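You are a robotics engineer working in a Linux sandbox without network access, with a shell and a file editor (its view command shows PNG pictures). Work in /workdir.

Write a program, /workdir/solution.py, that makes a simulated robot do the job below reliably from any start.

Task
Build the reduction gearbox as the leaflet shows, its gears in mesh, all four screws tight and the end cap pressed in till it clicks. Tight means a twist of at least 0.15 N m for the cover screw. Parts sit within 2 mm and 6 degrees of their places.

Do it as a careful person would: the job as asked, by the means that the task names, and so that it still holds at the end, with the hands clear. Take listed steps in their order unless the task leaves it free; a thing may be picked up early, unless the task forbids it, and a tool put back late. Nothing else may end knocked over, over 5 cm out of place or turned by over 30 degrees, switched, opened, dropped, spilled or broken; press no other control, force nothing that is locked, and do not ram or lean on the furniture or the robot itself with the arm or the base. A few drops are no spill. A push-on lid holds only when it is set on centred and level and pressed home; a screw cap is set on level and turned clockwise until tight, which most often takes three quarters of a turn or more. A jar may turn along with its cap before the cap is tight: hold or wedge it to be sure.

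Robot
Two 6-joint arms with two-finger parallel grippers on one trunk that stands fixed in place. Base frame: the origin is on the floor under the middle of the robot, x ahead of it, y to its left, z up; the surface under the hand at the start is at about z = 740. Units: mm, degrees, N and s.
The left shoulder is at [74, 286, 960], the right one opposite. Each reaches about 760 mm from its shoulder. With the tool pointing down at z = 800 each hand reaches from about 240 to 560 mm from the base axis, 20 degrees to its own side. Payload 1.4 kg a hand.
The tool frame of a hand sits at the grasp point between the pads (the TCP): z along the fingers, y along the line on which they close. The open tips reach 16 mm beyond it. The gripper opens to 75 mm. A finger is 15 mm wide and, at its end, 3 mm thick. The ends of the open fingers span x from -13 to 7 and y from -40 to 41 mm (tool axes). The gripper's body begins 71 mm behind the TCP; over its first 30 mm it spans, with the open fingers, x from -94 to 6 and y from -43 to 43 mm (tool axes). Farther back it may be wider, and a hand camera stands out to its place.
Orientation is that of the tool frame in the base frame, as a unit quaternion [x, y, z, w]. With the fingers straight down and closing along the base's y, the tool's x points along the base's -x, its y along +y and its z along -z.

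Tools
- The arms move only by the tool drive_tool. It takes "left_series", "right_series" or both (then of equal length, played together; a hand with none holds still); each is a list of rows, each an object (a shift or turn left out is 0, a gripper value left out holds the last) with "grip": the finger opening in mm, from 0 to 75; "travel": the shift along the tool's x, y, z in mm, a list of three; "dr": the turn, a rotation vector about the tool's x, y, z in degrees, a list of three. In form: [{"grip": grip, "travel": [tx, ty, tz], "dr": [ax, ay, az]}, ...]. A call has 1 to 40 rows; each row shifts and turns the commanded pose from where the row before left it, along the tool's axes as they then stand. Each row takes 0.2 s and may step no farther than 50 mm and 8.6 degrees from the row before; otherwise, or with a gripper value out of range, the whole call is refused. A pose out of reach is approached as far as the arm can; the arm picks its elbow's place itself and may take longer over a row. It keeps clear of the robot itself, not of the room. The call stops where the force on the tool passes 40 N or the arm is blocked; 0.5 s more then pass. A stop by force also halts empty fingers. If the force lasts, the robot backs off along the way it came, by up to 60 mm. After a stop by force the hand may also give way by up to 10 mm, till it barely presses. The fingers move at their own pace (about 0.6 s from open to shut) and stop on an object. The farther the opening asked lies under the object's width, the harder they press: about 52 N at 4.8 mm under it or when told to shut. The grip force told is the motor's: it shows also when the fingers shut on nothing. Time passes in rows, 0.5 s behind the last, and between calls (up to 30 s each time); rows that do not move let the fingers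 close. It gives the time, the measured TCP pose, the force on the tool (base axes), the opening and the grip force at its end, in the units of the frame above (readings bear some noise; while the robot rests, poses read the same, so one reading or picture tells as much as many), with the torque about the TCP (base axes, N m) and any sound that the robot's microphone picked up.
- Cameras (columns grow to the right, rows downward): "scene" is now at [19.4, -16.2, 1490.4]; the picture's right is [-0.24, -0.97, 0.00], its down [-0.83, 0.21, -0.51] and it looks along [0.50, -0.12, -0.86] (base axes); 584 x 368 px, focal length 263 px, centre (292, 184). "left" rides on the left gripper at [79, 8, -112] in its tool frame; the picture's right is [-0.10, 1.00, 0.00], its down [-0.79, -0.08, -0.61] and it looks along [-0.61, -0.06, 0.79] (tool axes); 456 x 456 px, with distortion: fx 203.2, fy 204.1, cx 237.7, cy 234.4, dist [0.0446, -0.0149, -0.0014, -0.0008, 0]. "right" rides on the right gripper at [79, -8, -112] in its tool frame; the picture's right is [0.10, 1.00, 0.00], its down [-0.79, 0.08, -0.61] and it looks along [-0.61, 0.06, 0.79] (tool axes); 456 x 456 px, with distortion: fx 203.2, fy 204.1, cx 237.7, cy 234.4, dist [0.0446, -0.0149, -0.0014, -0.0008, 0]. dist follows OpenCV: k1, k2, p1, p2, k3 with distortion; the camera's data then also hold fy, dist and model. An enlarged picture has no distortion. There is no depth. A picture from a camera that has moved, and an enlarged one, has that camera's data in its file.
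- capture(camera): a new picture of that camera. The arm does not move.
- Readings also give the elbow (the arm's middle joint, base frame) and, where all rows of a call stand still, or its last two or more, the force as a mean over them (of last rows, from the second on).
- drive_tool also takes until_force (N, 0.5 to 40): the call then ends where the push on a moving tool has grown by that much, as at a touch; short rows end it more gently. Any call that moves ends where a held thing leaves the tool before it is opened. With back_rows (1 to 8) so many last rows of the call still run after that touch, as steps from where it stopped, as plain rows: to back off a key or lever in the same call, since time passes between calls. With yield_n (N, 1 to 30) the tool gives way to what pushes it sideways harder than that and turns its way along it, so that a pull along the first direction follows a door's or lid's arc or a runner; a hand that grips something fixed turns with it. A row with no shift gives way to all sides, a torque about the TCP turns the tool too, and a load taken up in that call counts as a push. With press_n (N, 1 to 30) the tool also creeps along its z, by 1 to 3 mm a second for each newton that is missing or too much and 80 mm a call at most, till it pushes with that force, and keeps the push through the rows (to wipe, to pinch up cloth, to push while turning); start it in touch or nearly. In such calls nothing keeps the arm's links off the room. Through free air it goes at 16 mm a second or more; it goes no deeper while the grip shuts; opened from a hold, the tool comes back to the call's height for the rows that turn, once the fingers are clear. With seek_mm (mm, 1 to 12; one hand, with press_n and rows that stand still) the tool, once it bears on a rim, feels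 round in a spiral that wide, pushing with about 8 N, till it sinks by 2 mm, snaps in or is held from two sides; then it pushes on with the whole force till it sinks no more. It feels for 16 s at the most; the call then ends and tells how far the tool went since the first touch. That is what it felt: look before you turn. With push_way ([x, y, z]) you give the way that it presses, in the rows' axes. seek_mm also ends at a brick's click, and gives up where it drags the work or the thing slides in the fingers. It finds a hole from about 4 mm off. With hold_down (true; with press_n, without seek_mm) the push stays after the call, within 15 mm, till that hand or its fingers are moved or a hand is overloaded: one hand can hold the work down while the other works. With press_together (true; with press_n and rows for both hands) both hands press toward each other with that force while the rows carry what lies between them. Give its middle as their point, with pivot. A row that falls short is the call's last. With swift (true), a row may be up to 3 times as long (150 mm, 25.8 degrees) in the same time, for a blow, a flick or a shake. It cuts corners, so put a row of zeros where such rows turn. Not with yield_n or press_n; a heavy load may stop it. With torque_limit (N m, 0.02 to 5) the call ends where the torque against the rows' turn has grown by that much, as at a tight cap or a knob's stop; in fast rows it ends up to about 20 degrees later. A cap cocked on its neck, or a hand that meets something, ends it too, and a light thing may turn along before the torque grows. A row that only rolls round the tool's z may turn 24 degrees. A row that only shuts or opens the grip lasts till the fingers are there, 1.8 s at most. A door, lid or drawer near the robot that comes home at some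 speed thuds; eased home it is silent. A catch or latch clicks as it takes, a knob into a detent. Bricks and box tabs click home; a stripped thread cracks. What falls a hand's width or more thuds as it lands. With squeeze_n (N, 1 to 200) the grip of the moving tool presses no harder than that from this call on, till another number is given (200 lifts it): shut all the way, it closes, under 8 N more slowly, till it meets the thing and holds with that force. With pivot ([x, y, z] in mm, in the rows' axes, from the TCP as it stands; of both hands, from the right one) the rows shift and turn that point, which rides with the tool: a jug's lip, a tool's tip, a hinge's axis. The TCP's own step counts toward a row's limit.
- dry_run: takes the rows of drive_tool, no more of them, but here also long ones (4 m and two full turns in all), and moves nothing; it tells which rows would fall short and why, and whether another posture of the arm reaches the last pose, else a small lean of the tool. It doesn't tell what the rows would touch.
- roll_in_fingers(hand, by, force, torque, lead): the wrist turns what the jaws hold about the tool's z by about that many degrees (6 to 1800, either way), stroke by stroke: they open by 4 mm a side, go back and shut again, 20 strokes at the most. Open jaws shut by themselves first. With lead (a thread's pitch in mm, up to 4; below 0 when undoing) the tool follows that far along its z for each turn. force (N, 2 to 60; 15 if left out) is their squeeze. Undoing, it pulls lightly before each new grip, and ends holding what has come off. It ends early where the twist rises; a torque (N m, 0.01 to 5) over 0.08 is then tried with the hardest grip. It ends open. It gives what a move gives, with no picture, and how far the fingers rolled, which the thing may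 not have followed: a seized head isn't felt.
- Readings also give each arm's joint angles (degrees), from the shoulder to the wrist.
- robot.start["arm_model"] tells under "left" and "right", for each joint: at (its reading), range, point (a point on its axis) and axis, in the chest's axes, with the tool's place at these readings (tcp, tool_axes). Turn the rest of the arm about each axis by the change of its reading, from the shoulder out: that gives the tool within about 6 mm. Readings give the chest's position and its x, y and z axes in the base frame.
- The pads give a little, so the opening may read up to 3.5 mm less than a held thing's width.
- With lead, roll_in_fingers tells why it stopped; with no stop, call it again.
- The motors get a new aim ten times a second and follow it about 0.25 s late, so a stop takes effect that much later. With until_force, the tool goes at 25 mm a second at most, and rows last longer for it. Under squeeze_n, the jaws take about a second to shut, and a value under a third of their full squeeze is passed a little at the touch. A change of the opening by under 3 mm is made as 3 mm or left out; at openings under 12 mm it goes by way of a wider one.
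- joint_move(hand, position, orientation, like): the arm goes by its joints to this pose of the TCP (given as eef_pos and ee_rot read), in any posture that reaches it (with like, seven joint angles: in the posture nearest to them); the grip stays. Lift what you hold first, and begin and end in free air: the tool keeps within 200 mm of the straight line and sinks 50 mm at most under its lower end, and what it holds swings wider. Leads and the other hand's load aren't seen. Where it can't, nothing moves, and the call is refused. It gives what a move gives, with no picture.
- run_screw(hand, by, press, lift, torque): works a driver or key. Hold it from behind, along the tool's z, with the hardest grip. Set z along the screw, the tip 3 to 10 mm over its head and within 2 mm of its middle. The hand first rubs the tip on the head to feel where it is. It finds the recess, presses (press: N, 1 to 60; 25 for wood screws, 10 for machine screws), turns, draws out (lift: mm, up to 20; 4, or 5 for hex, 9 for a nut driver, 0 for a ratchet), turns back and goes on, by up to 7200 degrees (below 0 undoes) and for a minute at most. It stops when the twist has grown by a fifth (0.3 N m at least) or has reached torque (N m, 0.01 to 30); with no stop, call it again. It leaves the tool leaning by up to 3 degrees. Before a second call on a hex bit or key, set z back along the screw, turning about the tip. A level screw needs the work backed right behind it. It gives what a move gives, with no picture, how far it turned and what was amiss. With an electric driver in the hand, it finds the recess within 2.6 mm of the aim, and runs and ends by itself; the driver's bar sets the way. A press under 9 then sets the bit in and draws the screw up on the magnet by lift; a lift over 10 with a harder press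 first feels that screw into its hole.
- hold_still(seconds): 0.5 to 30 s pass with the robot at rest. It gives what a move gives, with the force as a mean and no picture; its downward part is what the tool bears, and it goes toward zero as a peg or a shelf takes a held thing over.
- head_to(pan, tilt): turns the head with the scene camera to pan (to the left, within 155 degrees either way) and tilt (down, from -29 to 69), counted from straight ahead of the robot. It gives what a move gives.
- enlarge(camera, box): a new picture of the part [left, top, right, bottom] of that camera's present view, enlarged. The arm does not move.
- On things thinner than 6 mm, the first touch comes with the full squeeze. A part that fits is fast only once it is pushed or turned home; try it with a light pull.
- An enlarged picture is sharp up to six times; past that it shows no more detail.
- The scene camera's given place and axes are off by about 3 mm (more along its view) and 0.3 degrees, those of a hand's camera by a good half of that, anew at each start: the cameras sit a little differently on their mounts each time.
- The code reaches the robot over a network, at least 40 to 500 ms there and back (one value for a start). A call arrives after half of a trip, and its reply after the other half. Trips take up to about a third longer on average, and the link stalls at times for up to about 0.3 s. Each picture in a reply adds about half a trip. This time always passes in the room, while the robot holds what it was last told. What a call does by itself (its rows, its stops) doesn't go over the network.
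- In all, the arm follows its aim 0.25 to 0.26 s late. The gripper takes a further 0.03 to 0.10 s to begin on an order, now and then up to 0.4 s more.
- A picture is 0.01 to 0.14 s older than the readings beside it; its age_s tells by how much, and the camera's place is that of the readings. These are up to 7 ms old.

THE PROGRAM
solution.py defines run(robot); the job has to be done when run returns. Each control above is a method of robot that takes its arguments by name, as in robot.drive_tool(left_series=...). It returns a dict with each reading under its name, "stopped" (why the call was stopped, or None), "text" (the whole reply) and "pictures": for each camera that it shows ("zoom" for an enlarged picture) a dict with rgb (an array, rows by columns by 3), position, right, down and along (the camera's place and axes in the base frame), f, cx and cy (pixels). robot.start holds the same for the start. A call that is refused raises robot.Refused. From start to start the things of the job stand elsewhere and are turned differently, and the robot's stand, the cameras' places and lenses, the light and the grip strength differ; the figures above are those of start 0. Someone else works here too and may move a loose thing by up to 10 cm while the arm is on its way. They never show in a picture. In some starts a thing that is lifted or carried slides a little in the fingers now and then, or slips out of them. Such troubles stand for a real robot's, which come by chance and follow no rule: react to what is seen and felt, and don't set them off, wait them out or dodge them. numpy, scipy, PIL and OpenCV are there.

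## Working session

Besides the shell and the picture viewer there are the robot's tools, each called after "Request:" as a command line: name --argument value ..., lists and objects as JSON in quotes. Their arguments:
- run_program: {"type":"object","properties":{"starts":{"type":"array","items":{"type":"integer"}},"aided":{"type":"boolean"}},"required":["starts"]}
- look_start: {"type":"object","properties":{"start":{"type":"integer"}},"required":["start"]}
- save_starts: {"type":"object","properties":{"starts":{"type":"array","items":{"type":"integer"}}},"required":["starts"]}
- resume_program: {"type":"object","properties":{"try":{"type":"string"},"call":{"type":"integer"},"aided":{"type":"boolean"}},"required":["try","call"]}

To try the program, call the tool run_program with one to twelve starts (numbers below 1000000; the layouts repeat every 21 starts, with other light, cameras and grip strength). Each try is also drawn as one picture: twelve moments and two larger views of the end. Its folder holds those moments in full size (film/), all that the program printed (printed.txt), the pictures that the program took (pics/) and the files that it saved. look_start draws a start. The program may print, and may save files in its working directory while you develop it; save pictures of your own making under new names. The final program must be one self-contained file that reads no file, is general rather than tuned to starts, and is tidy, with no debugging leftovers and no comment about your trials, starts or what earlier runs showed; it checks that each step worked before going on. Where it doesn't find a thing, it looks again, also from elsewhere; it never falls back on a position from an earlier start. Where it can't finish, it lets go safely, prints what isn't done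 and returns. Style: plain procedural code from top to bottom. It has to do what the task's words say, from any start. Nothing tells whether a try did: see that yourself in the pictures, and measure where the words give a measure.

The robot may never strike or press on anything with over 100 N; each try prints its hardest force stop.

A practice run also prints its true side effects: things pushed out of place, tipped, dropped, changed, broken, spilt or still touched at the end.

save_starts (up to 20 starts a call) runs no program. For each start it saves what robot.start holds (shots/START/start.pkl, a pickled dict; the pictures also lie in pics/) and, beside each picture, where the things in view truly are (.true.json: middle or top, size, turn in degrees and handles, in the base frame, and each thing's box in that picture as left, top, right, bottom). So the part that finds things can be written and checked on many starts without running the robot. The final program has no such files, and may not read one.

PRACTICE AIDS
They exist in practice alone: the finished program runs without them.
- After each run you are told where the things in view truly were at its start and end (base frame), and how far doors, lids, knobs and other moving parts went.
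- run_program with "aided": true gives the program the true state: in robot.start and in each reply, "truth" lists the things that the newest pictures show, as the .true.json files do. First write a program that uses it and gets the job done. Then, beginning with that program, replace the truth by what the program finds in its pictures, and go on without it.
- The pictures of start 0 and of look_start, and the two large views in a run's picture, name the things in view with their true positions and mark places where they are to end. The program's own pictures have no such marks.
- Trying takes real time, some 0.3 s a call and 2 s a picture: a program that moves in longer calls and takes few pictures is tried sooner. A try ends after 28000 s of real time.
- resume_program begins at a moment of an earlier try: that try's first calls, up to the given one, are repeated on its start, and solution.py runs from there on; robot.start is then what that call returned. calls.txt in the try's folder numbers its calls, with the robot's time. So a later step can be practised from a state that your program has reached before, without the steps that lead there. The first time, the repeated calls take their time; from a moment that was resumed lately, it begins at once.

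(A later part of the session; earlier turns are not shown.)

```bash
cd /workdir && wc -l src/*.py && cat src/7_steps.py
```

```text
  205 src/1_base.py
  150 src/2_shapes.py
  243 src/3_vision.py
  230 src/4_survey.py
  268 src/5_motion.py
  465 src/6_grasps.py
  311 src/7_steps.py
   28 src/9_run.py
 1900 total


# ---------------------------------------------------------------- building parts in

PITCH, THREAD = 1.25, 8.1   # of the screws, and how far they go into the housing
TIGHT = 0.25                # the twist that ends their turning, in N m
LAG = 2.7                   # a part that stays so far over its aim has been stopped
CLEAR = BENCH + 92          # fingertips are clear of the gearbox at this height
SLAB = (6, 6, 1.5, 0.3, 0.3, 2)

# How far over its seat a part is held last, lined up first and last, and sunk.
DESCENTS = {"floor bearing": (5, (62, 10), (4.5,)), "shaft": (0, (62, 16), (8, 3, -1)), "cover": (0, (50, 12), (4, -1)),
            "end bearing": (11, (48, 37), (27, 17, 9)), "middle bearing": (11, (40, 16), (9,)),
            "screw": (THREAD, (34, 19), (12, 8)), "cap": (3, (35, 9), (4, 1.5))}
# What to try in turn where a part is stopped: shifts along and across the fingers, and a turn for gear teeth.
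NUDGES = [(0, 0, 0), (0, 0, 9), (1.3, 0, -9), (-1.3, 0, 17), (0, 1.3, 4), (0, -1.3, -4), (2.4, 0, 13), (-2.4, 0, -13)]
# How far aside, above and leaning a part may seem to be when it is home, and when it has entered its seat.
HOME = {"bearing": (3, 1.6, 4), "cover": (5, 4, 2.5), "screw": (3, 3.5, 6), "cap": (3, 2, 4),
        **dict.fromkeys(SHAFTS, (4, 3.5, 5))}
ENTERED = {**HOME, "bearing": (4, 12, 30), "screw": (3, 12.5, 15), "cap": (3, 11, 15)}


def sight(hand, seat):
    """The pose of a seat as the hand finds it now. The held cover hides the housing from the hand
    camera, so for the cover the head camera tells how the two lie to each other."""
    kind, pose = holding(hand)
    if kind != "cover":
        return look_at_gearbox(hand, 8) @ seat
    seen = look("scene", SHAPES["cover"], [pose], 12, SLAB)
    require(seen is not None, "the cover isn't seen over the housing")
    return pose @ inv(seen) @ state["housing"]["pose"] @ seat


def align(hand, seat, height, tolerance):
    """Brings the held thing to a height over its seat in the gearbox. Gives the seat's pose as seen."""
    for count in range(5):
        seen = sight(hand, seat)
        miss = (raised(seen, height) - holding(hand)[1])[:3, 3]
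        if count == 4 or norm(miss[:2]) < tolerance and abs(miss[2]) < 3:
            return seen
        move(hand, [raised(seen, height) @ state["held"][hand][1]], step=12)


def sink(hand, seen, heights, back):
    """Lowers the held thing toward its seat through some heights. Where it is stopped, the hand wiggles
    it on a spiral, and a gear that stands on teeth also to and fro. Tells whether it got down; if not, it is lifted back."""
    thing, grasp = state["held"][hand]
    for height in heights:
        aim = raised(seen, height)
        move(hand, [aim @ grasp], step=3)
        if (holding(hand)[1] - aim)[2, 3] > LAG:
            angles = np.radians(np.arange(1, 25) * 45)
            spiral = np.minimum(angles / 3, 3.5)[:, None] * np.c_[np.cos(angles), np.sin(angles), 0 * angles]
            turns = turn(Z, 10 * np.sin(angles / 3) * (thing["kind"] in SHAFTS and height > 5))
            move(hand, [*(frame(spiral) @ aim @ turns @ grasp), aim @ grasp], start=aim @ grasp)
            if (holding(hand)[1] - aim)[2, 3] > LAG + 1.5:
                move(hand, [raised(seen, back) @ grasp], step=6, start=aim @ grasp)
                return False
    return True


def insert(hand, seat, descent):
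    """Carries the held part to the gearbox, lowers it into a seat and lets it go."""
    _, (first, last), heights = descent
    kind = holding(hand)[0]
    travel(hand, raised(state["housing"]["pose"] @ seat @ state["held"][hand][1], first))
    look_in_hand(hand)
    if kind != "cover":
        look_at_gearbox(hand, 20)
    align(hand, seat, first, 2.5)
    for along, across, angle in NUDGES:
        side = tool(hand)[:3, 1] * [1, 1, 0]
        shift = frame((along * np.cross(side, Z) + across * side) @ state["housing"]["pose"][:3, :3])
        seen = align(hand, shift @ seat @ turn(Z, angle * (kind in SHAFTS)), last, 0.7)
        if sink(hand, seen, heights, last + 2):
            return let_go(hand, RELEASE if kind == "bearing" else 4, max(CLEAR - apply(tool(hand), 16 * Z)[2], 25))
        look_in_hand(hand)
    raise Trouble(f"the {kind} doesn't go in")


def offset(thing, seat):
    """How a part lies to a seat: aside, above and leaning."""
    pose = inv(state["housing"]["pose"] @ seat) @ thing["pose"]
    return np.array([norm(pose[:2, 3]), pose[2, 3], lean(pose)])


def lies_in(thing, seat, tolerances):
    return np.all(offset(thing, seat) < tolerances[thing["kind"]]) and offset(thing, seat)[1] > -6


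def inspect(hand, thing):
    """Measures how a part lies in the gearbox, level or cocked. Gives its pose as the hand finds it."""
    kind, expected = thing["kind"], inv(state["housing"]["pose"]) @ thing["pose"]
    if kind == "cover":
        gearbox, spread = state["housing"]["pose"], (6, 6, 5, 4, 4, 2)
    else:
        gearbox, spread = look_at_gearbox(hand, 10, (kind, thing["pose"])), (2, 2, 4, 5, 5, 0.01)
    level = [gearbox @ raised(expected, rise) for rise in (0, -4, -9)]
    cocked = [pose @ turn(Z, way) @ turn(Y, angle) for pose in level for way in range(0, 360, 45) for angle in (9, 20)]
    for guesses, least in ((level, 0.6), (level + cocked * (kind != "cover"), 0.45)):
        seen = look(hand, SHAPES[kind], guesses, 7, spread, least=least, heights=obstacles(thing)[0])
        if seen is not None:
            thing["pose"] = state["housing"]["pose"] @ inv(gearbox) @ seen
            return seen
    forget(thing)
    raise Trouble(f"the {kind} isn't seen in its seat")


def search_gearbox(kind, seats):
    """Looks down at the gearbox for a missing part, which may lie in a seat or have dropped on it."""
    centre = apply(state["housing"]["pose"], FLANGE * Z)
    views = {hand: viewpoints(hand, centre, ranges=(120, 90)) for hand in state["ready"]}
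    hand = max(views, key=lambda hand: len(views[hand]))
    require(len(views[hand]), "the gearbox is out of reach")
    travel(hand, views[hand][0], grip=75)
    for seat in seats:
        thing = {"kind": kind, "pose": state["housing"]["pose"] @ raised(seat, 0 if kind in SHAFTS + ("cover",) else 9)}
        state["things"].append(thing)
        with suppress(Trouble):
            return inspect(hand, thing)
        forget(thing)
    if kind in ("bearing", "screw", "cap"):
        gearbox, covered = look_at_gearbox(hand, 20), not wanted()["cover"]
        twins = [(other, gearbox @ seat) for other, seat in state["built"] if other == kind and seat[2, 3] == seats[0][2, 3]]
        poses = [gearbox @ resting(kind, (0, 0), leaning, azimuth, level) for level in ((57, 67) if covered else (13.5, FLANGE))
                 for leaning, azimuth in ([(78, azimuth) for azimuth in range(0, 360, 20)] if kind == "screw" else [(0, 0)])]
        seen = look(hand, SHAPES[kind], poses, 90, (6, 6, 5, 10, 10, 0.01), twins, least=0.6)
        thing = seen is not None and {"kind": kind, "pose": state["housing"]["pose"] @ inv(gearbox) @ seen}
        state["things"] += [thing] if thing and on_gearbox(thing) else []


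def press(thing, seat, forces):
    """Presses a bearing or the cap home with the fingertips, harder each time till it clicks.
    A cocked bearing is pressed on its high side."""
    kind, pose = thing["kind"], state["housing"]["pose"] @ seat
    cocked, high = offset(thing, seat)[2] > 5 and kind == "bearing", -(inv(pose) @ thing["pose"])[:3, 2] * [1, 1, 0]
    ways, spot = PRESSING_HOLDS["cocked" if cocked else kind], frame(9.5 * high / norm(high) if cocked else 0 * high)
    (costs,), (grasps,) = grasp_costs(kind, [raised(pose @ spot, 9)], 0, obstacles(thing), ways)
    costs += np.repeat([0.5 * (hand in state["parked"]) for hand in SIDE], len(ways))
    require(np.isfinite(costs.min()), f"the {kind} can't be reached for pressing")
    hand, grasp = list(SIDE)[costs.argmin() // len(ways)], seat @ spot @ grasps[costs.argmin()]
    clear = max(CLEAR - apply(state["housing"]["pose"] @ grasp, 16 * Z)[2], 25)
    travel(hand, raised(state["housing"]["pose"] @ grasp, clear), grip=ways[0]["width"])
    proud = max(offset(thing, seat)[1] + 4 * cocked, 4)
    for height in (clear, proud + 8, proud + 3):
        aim = look_at_gearbox(hand, 20 if height == clear else 8, (kind, thing["pose"])) @ grasp
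        command = raised(aim, height)
        move(hand, [command], step=12)
    for force in forces:
        command, start = straining(hand, aim, np.r_[-force * Z, 0, 0, 0]), command
        heard = state["heard"]
        if drive(hand, [command], step=4, rest=2, start=start)["stopped"]:
            command = None
        if command is None or state["heard"] != heard:
            break
    move(hand, [raised(aim, clear)], step=12, start=command)
    set_grip(hand, 45)
    thing["pose"] = raised(pose, 2)
    inspect(hand, thing)


def plan_strokes(foot, maps):
    """The hand, its grasp and the run of angles that turn a screw best."""
    plans = []
    for hand in SIDE:
        angles = heading(foot - arm_base(hand)) + np.arange(120, -121, -10)
        for tilt in (15, 22, 28, 35):
            grasp = frame(-2 * X) @ hold(13, 18, tilt)["pose"]
            poses = frame(foot) @ turn(Z, angles) @ grasp
            fine = np.isfinite(effort(hand, poses, 13, 5, maps)) & (room(hand, poses) > 14)
            stroke = max((run[good] for run, good in zip(*(np.split(each, np.flatnonzero(~fine)) for each in (angles, fine)))), key=len)
            plans.append((len(stroke) - tilt / 5 - (hand in state["parked"]), hand, grasp, stroke))
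    return max(plans, key=lambda plan: plan[0])[1:]


def tighten(thing, seat):
    """Turns a screw by its head, stroke by stroke, till two strokes running end at the tightening twist."""
    hand, grasp, angles = plan_strokes(apply(state["housing"]["pose"], seat[:3, 3]), obstacles(thing))
    require(len(angles) > 6, "the screw can't be reached for turning")

    def at(angle, sunk=0.0):
        return frame(np.r_[foot[:2], max(foot[2] - sunk, bottom)]) @ turn(Z, angle) @ grasp

    def arc(first, last):
        return np.linspace(first, last, int(abs(last - first) / 22) + 2)[1:]

    foot, bottom = thing["pose"][:3, 3], -np.inf
    travel(hand, raised(at(angles[len(angles) // 2]), 28), grip=23)
    foot = inspect(hand, thing)[:3, 3]
    require(lies_in(thing, seat, ENTERED), "the screw has missed its hole")
    bottom, heights = foot[2] - offset(thing, seat)[1], obstacles(thing)[0]
    move(hand, [raised(at(angle), 14) for angle in arc(angles[len(angles) // 2], angles[0])], swift=True)
    move(hand, [raised(at(angles[0]), 9)])
    turned = stops = strokes = 0
    while stops < 2 and turned < (THREAD / PITCH + 2.5) * 360 and strokes < 60:
        seen = look(hand, SHAPES["screw"], [frame(foot)], 5, (2, 2, 0.3, 0.3, 0.3, 0.01), heights=heights)
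        require(seen is not None, "the screw isn't seen in its hole")
        foot, strokes = seen[:3, 3], strokes + 1
        for _ in range(2):
            if norm((at(angles[0]) - tool(hand))[:3, 3]) > 1.1:
                move(hand, [at(angles[0])], step=8)
        poses = [at(angle, (angles[0] - angle) / 360 * PITCH) for angle in arc(angles[0], angles[-1])]
        stopped = drive(hand, poses, grip=0, start=at(angles[0]), swift=not stops, torque_limit=TIGHT)["stopped"]
        swept = (angles[0] - heading((tool(hand) @ inv(grasp))[:3, 0]) + 20) % 360 - 20
        if opening(hand) > 6:
            turned, stops = turned + swept, stops + 1 if "torque" in str(stopped) else 0
            foot = foot - Z * swept / 360 * PITCH
        move(hand, [at(angle) for angle in arc(angles[0] - swept, angles[0])], grip=23, swift=True,
             start=None if stopped else poses[-1])
    move(hand, [raised(at(angle), 28) for angle in np.r_[angles[0], arc(angles[0], angles[len(angles) // 2])]], swift=True)
    thing["pose"] = state["housing"]["pose"] @ seat
    inspect(hand, thing)
    require(stops == 2, "the screw doesn't get tight")


# ---------------------------------------------------------------- the steps

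def awkwardness(poses, maps):
    """How ill places of the housing suit the work of the two arms."""
    points = apply(poses, [(x, 0, 0) for x in POCKETS] + [(x, y, 0) for x, y in SCREW_HOLES])
    far = np.array([norm((points - arm_base(hand))[..., :2], axis=-1) for hand in SIDE])
    pockets, screws = np.maximum(far[..., :3] - 505, 0) / 60, np.maximum(far[..., 3:].min(0) - 490, 0) / 30
    return (pockets ** 2).sum((0, 2)) + (screws ** 2).sum(1)


def lifting_cost(poses, maps):
    """What it costs to take the cover from places on the bench to the housing."""
    seats = state["housing"]["pose"] @ frame(FLANGE * Z) @ turn(Z, np.array([0, 180]))
    putting = grasp_costs("cover", seats, RELEASE, maps)[0].min(0)
    return (2 * grasp_costs("cover", poses, 6, maps)[0] + putting - putting.min()).min(1)


def prepare():
    """Calibrates the arms, and slides the housing to where both can work on it."""
    calibrate()
    for _ in range(3):
        if not relocate(state["housing"], awkwardness):
            break
        calibrate()


def install(kind, seats, descent):
    """Builds a part in at one of some seats, from wherever it lies now, and checks that it is home."""
    seats = [seat for seat in seats if not any(other in SHAFTS and kind in SHAFTS and np.allclose(seat[:2, 3], taken[:2, 3])
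                                               for other, taken in state["built"])]
    if state["attempt"] and len(loose(kind)) < wanted()[kind]:
        search_gearbox(kind, seats)
    if not loose(kind) or state["attempt"] > 2 and len(loose(kind)) < wanted()[kind]:
        scan(kind)
    require(loose(kind), f"no {kind} is found")
    thing = loose(kind)[0]
    seat = min(seats, key=lambda seat: offset(thing, seat)[0])
    if not lies_in(thing, seat, ENTERED):
        if kind == "cover":
            while relocate(thing, lifting_cost):
                survey(head_tiles())
                require(loose(kind), "the cover isn't found")
                thing = loose(kind)[0]
            find_housing()
        rise = descent[0]
        plan = fetch([thing] if on_gearbox(thing) else loose(kind), [state["housing"]["pose"] @ raised(seat, rise) for seat in seats])
        thing, seat = plan["thing"], raised(inv(state["housing"]["pose"]) @ plan["target"], -rise)
        insert(plan["hand"], seat, descent)
        if kind != "screw":
            inspect(plan["hand"], thing)
            require(lies_in(thing, seat, ENTERED), f"the {kind} has missed its seat")
    if kind == "screw":
        tighten(thing, seat)
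    elif kind == "cap":
        press(thing, seat, (10, 18, 26))
    elif kind == "bearing" and (seat[2, 3] > FLANGE or not lies_in(thing, seat, HOME)):
        press(thing, seat, (2, 7, 12)[:2 + int(offset(thing, seat)[2] > 5)])
    require(lies_in(thing, seat, HOME), f"the {kind} isn't home")
    forget(thing)
    state["built"].append((kind, seat))


def find_housing():
    """Measures the open gearbox with the head camera."""
    for hand in SIDE:
        park(hand)
    seen = look("scene", gearbox_shape(), [state["housing"]["pose"]], 15, SLAB)
    require(seen is not None, "the gearbox isn't seen where it was")
    state["housing"]["pose"] = standing(*apply(seen, Z * FLANGE)[:2], heading(seen[:3, 0]))


def free_hands():
    """Puts down what a hand still holds."""
    for hand in SIDE:
        if state["held"][hand] and opening(hand) > 5:
            with suppress(Trouble):
                put_away(hand)
        if state["held"][hand]:
            state["held"][hand] = None
            set_grip(hand, opening(hand) + 10)


def persist(step, *arguments):
    """Does a step; after a trouble it frees the hands, looks at the bench again and starts over.
    Gives the last trouble if the step still fails."""
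    state["shunned"] = []
    for state["attempt"] in range(9):
        try:
            if state["attempt"] and step is not prepare:
                survey(head_tiles())
            return step(*arguments)
        except (Trouble, ValueError, cv2.error) as trouble:
            last = trouble
            state["shunned"] += [tool(hand) for hand in SIDE if hand not in state["parked"]]
            free_hands()
    return last
```

```bash
cd /workdir && cat src/1_base.py src/9_run.py
```

```text
"""Builds the reduction gearbox of the leaflet.

The head camera maps the bench. The hand cameras fit outline models of the parts, first to
calibrate the arms and then to guide every grasp and every insertion. Lengths are in mm, angles
in degrees, and a pose is a 4 x 4 matrix in the base frame.
"""
from contextlib import suppress

import cv2
import numpy as np
from numpy.linalg import inv, norm
from scipy.optimize import least_squares
from scipy.spatial.transform import Rotation

X, Y, Z = np.eye(3)
BENCH = 740.0
SIDE = {"left": 1, "right": -1}
LIMITS = np.array([[-148, 173], [-88, 118], [2, 175], [-88, 88], [2, 178], [-118, 118]], float)
STIFFNESS = np.radians([250, 250, 250, 11, 11, 9.5])   # of the joints, in N m a degree

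cv2.setNumThreads(1)
state = {}   # the robot, its last readings and all that has been measured in this run


class Trouble(Exception):
    """A check has failed."""


def require(condition, trouble):
    if not condition:
        raise Trouble(trouble)


# ---------------------------------------------------------------- poses

def frame(place=(0, 0, 0), axes=np.eye(3)):
    place, axes = np.asarray(place, float), np.asarray(axes, float)
    pose = np.zeros(np.broadcast_shapes(place.shape[:-1], axes.shape[:-2]) + (4, 4))
    pose[..., :3, :3], pose[..., :3, 3], pose[..., 3, 3] = axes, place, 1
    return pose


def turn(axis, degrees):
    """The pose (or poses) that turns about a unit axis."""
    vectors = np.radians(degrees)[..., None] * axis
    axes = Rotation.from_rotvec(vectors.reshape(-1, 3)).as_matrix()
    return frame(axes=axes.reshape(vectors.shape[:-1] + (3, 3)))


def twist(six):
    return frame(six[:3], Rotation.from_rotvec(six[3:], degrees=True).as_matrix())


def untwist(pose):
    return np.r_[pose[:3, 3], Rotation.from_matrix(pose[:3, :3]).as_rotvec(degrees=True)]


def apply(pose, points):
    """Points of a frame in the frame above; for several poses, one set of points for each."""
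    shift = pose[..., None, :3, 3] if pose.ndim > 2 else pose[:3, 3]
    return np.asarray(points, float) @ np.swapaxes(pose[..., :3, :3], -1, -2) + shift


def raised(pose, height):
    return frame(np.asarray(height, float)[..., None] * Z) @ pose


def heading(vector):
    return np.degrees(np.arctan2(vector[..., 1], vector[..., 0]))


def lean(pose):
    return np.degrees(np.arccos(np.clip(pose[..., 2, 2], -1, 1)))


def standing(x, y, yaw=0.0):
    return frame([x, y, BENCH]) @ turn(Z, yaw)


def pointing(azimuth, tilt):
    """Tool axes with a level closing line; the fingers lean from straight down toward the azimuth."""
    return turn(Z, azimuth) @ turn(Y, 180 - np.asarray(tilt, float))


# ---------------------------------------------------------------- kinematics

def arm_base(hand):
    return np.array([60, 300 * SIDE[hand], 960.0])


def forward(hand, joints):
    s, q = SIDE[hand], np.moveaxis(np.asarray(joints, float), -1, 0)
    return (frame(arm_base(hand)) @ turn(Z, -s * q[0]) @ frame([20, 0, 0]) @ turn(Y, q[1])
            @ frame([0, 0, 264]) @ turn(Y, q[2]) @ frame([-60, 0, 245]) @ turn(Y, q[3])
            @ frame([0, 0, 73.9]) @ turn(X, s * (90 - q[4])) @ turn(Z, -s * q[5]) @ frame([44.2, 0, 166.3]))


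def inverse(hand, pose):
    """Joint angles for tool poses, and the room left to the nearest limit of reach or angle."""
    s, axes = SIDE[hand], pose[..., :3, :3]
    wrist = pose[..., :3, 3] - axes @ [44.2, 0, 166.3] - arm_base(hand)
    swing = heading(wrist)
    local = turn(Z, -swing)[..., :3, :3] @ axes
    side = np.arcsin(np.clip(-local[..., 1, 2], -1, 1))
    pitch = np.arctan2(local[..., 0, 2], local[..., 2, 2]) % (2 * np.pi)
    roll = np.arctan2(local[..., 1, 0], local[..., 1, 1])
    out = np.hypot(wrist[..., 0], wrist[..., 1]) - 20 - 73.9 * np.sin(pitch)
    up = wrist[..., 2] - 73.9 * np.cos(pitch)
    span, forearm = np.hypot(out, up), np.hypot(60, 245)
    bend = np.arccos(np.clip((span ** 2 - 264 ** 2 - forearm ** 2) / (2 * 264 * forearm), -1, 1))
    shoulder = np.arctan2(out, up) - np.arctan2(forearm * np.sin(bend), 264 + forearm * np.cos(bend))
    elbow = bend + np.arctan2(60, 245)
    joints = np.degrees(np.stack([-s * np.radians(swing), shoulder, elbow, pitch - shoulder - elbow,
                                  np.pi / 2 - s * side, -s * roll], -1))
    angle_room = np.minimum(joints - LIMITS[:, 0], LIMITS[:, 1] - joints).min(-1)
    return joints, np.minimum(2 * angle_room, 264 + forearm - span)


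def trunk_room(pose):
    """How far the hand camera and the gripper keep from the robot's trunk, which is in the way only low down."""
    ahead = apply(pose, [(85, 0, -117), (-44, 0, -80)])[..., 0] - [176, 234]
    return ahead.min(-1) + 3 * np.maximum(pose[..., 2, 3] - 930, 0)


def room(hand, pose):
    """How far tool poses are from the trunk and the arm's limits, given the offsets of its joint readings."""
    joints, left = inverse(hand, pose)
    joints = joints - state["offsets"][hand]
    return np.min([left, 2 * np.minimum(joints - LIMITS[:, 0], LIMITS[:, 1] - joints).min(-1), trunk_room(pose)], 0)


def jacobian(hand, pose):
    """For each joint, the tool's shift in metres and its turn in radians for a radian of it."""
    joints = inverse(hand, pose)[0]
    here = forward(hand, joints)
    moves = np.array([untwist(inv(here) @ moved) for moved in forward(hand, joints + 0.01 * np.eye(6))])
    return np.c_[moves[:, :3] @ here[:3, :3].T * np.degrees(0.1), moves[:, 3:] @ here[:3, :3].T * 100]


def straining(hand, pose, load):
    """What to command so that the soft arm stands at a pose and exerts a force and a torque there."""
    return shifted_joints(hand, pose, jacobian(hand, pose) @ load / STIFFNESS)


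# ---------------------------------------------------------------- readings and plain moves

def call(control, **arguments):
    try:
        reply = getattr(state["robot"], control)(**arguments)
    except state["robot"].Refused as refusal:
        raise Trouble(f"the robot has refused a call ({refusal})")
    state["read"].update(reply)
    state["heard"] += str(reply.get("heard", ""))
    return reply


def read_pose(hand):
    read = state["read"]
    return frame(read[hand + "_eef_pos"], Rotation.from_quat(read[hand + "_ee_rot"]).as_matrix())


def opening(hand):
    return state["read"][hand + "_opening"]


def shifted_joints(hand, pose, offsets):
    joints = inverse(hand, pose)[0]
    return forward(hand, joints + offsets) @ inv(forward(hand, joints)) @ pose


def tool(hand):
    """Where the tool truly is."""
    return shifted_joints(hand, read_pose(hand), state["offsets"][hand])


def drive(hand, poses, grip=None, step=40.0, rest=0, start=None, **options):
    """Sets the fingers, takes the tool through the poses on straight lines, and rests for some rows. The
    rows count from where the tool is, which makes up for its lag, or else from a commanded start."""
    rows = [] if grip is None else [{"grip": float(np.clip(grip, 0, 75))}]
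    here = read_pose(hand) if start is None else shifted_joints(hand, start, -state["offsets"][hand])
    for pose in poses:
        goal = shifted_joints(hand, pose, -state["offsets"][hand])
        shift, spin = goal[:3, 3] - here[:3, 3], untwist(inv(here) @ goal)[3:]
        count = int(max(norm(shift) / step, norm(spin) / (25 if options.get("swift") else 8))) + 1
        for _ in range(count):
            row = np.r_[shift @ here[:3, :3], spin] / count
            rows.append({"travel": row[:3].tolist(), "dr": row[3:].tolist()})
            here = here @ twist(row)
    rows += [{} for _ in range(rest)]
    for first in range(0, len(rows), 40):
        reply = call("drive_tool", **{hand + "_series": rows[first:first + 40]}, **options)
        if reply["stopped"]:
            break
    return reply


def move(hand, poses, **options):
    """A drive that is meant to meet nothing hard and to lose nothing."""
    stopped = drive(hand, poses, rest=1, **options)["stopped"]
    require(not stopped, stopped)
    require(norm((poses[-1] - tool(hand))[:3, 3]) < 30, "the arm doesn't get where it should")


def set_grip(hand, width, **options):
    return drive(hand, [], grip=width, **options)


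def run(robot):
    def seats(height, *places):
        return [frame([x, y, height]) for x, y in places]

    ends = (POCKETS[0], 0), (POCKETS[2], 0)
    steps = [("housing", prepare)]
    steps += [("floor bearing", install, "bearing", seats(POCKET_FLOOR, (x, 0)), DESCENTS["floor bearing"]) for x in POCKETS]
    steps += [("output shaft", install, "output", seats(POCKET_FLOOR, *ends), DESCENTS["shaft"]),
              ("cluster gear", install, "cluster", seats(POCKET_FLOOR, (0, 0)), DESCENTS["shaft"]),
              ("input pinion", install, "pinion", seats(POCKET_FLOOR, *ends), DESCENTS["shaft"]),
              ("cover", install, "cover", seats(FLANGE, (0, 0)), DESCENTS["cover"])]
    steps += [("cover bearing", install, "bearing", seats(FLANGE + 6, (x, 0)), DESCENTS["end bearing" if x else "middle bearing"])
              for x in POCKETS]
    steps += [("screw", install, "screw", seats(FLANGE - THREAD, hole), DESCENTS["screw"]) for hole in SCREW_HOLES]
    steps += [("end cap", install, "cap", seats(FLANGE + 14, (0, 0)), DESCENTS["cap"])]

    wake(robot)
    while steps:
        trouble = persist(*steps[0][1:])
        if trouble:
            print(f"Stopped because {trouble}. Not done: {', '.join(step[0] for step in steps)}.")
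            break
        del steps[0]
    for hand in SIDE:
        with suppress(Trouble):
            park(hand)
```

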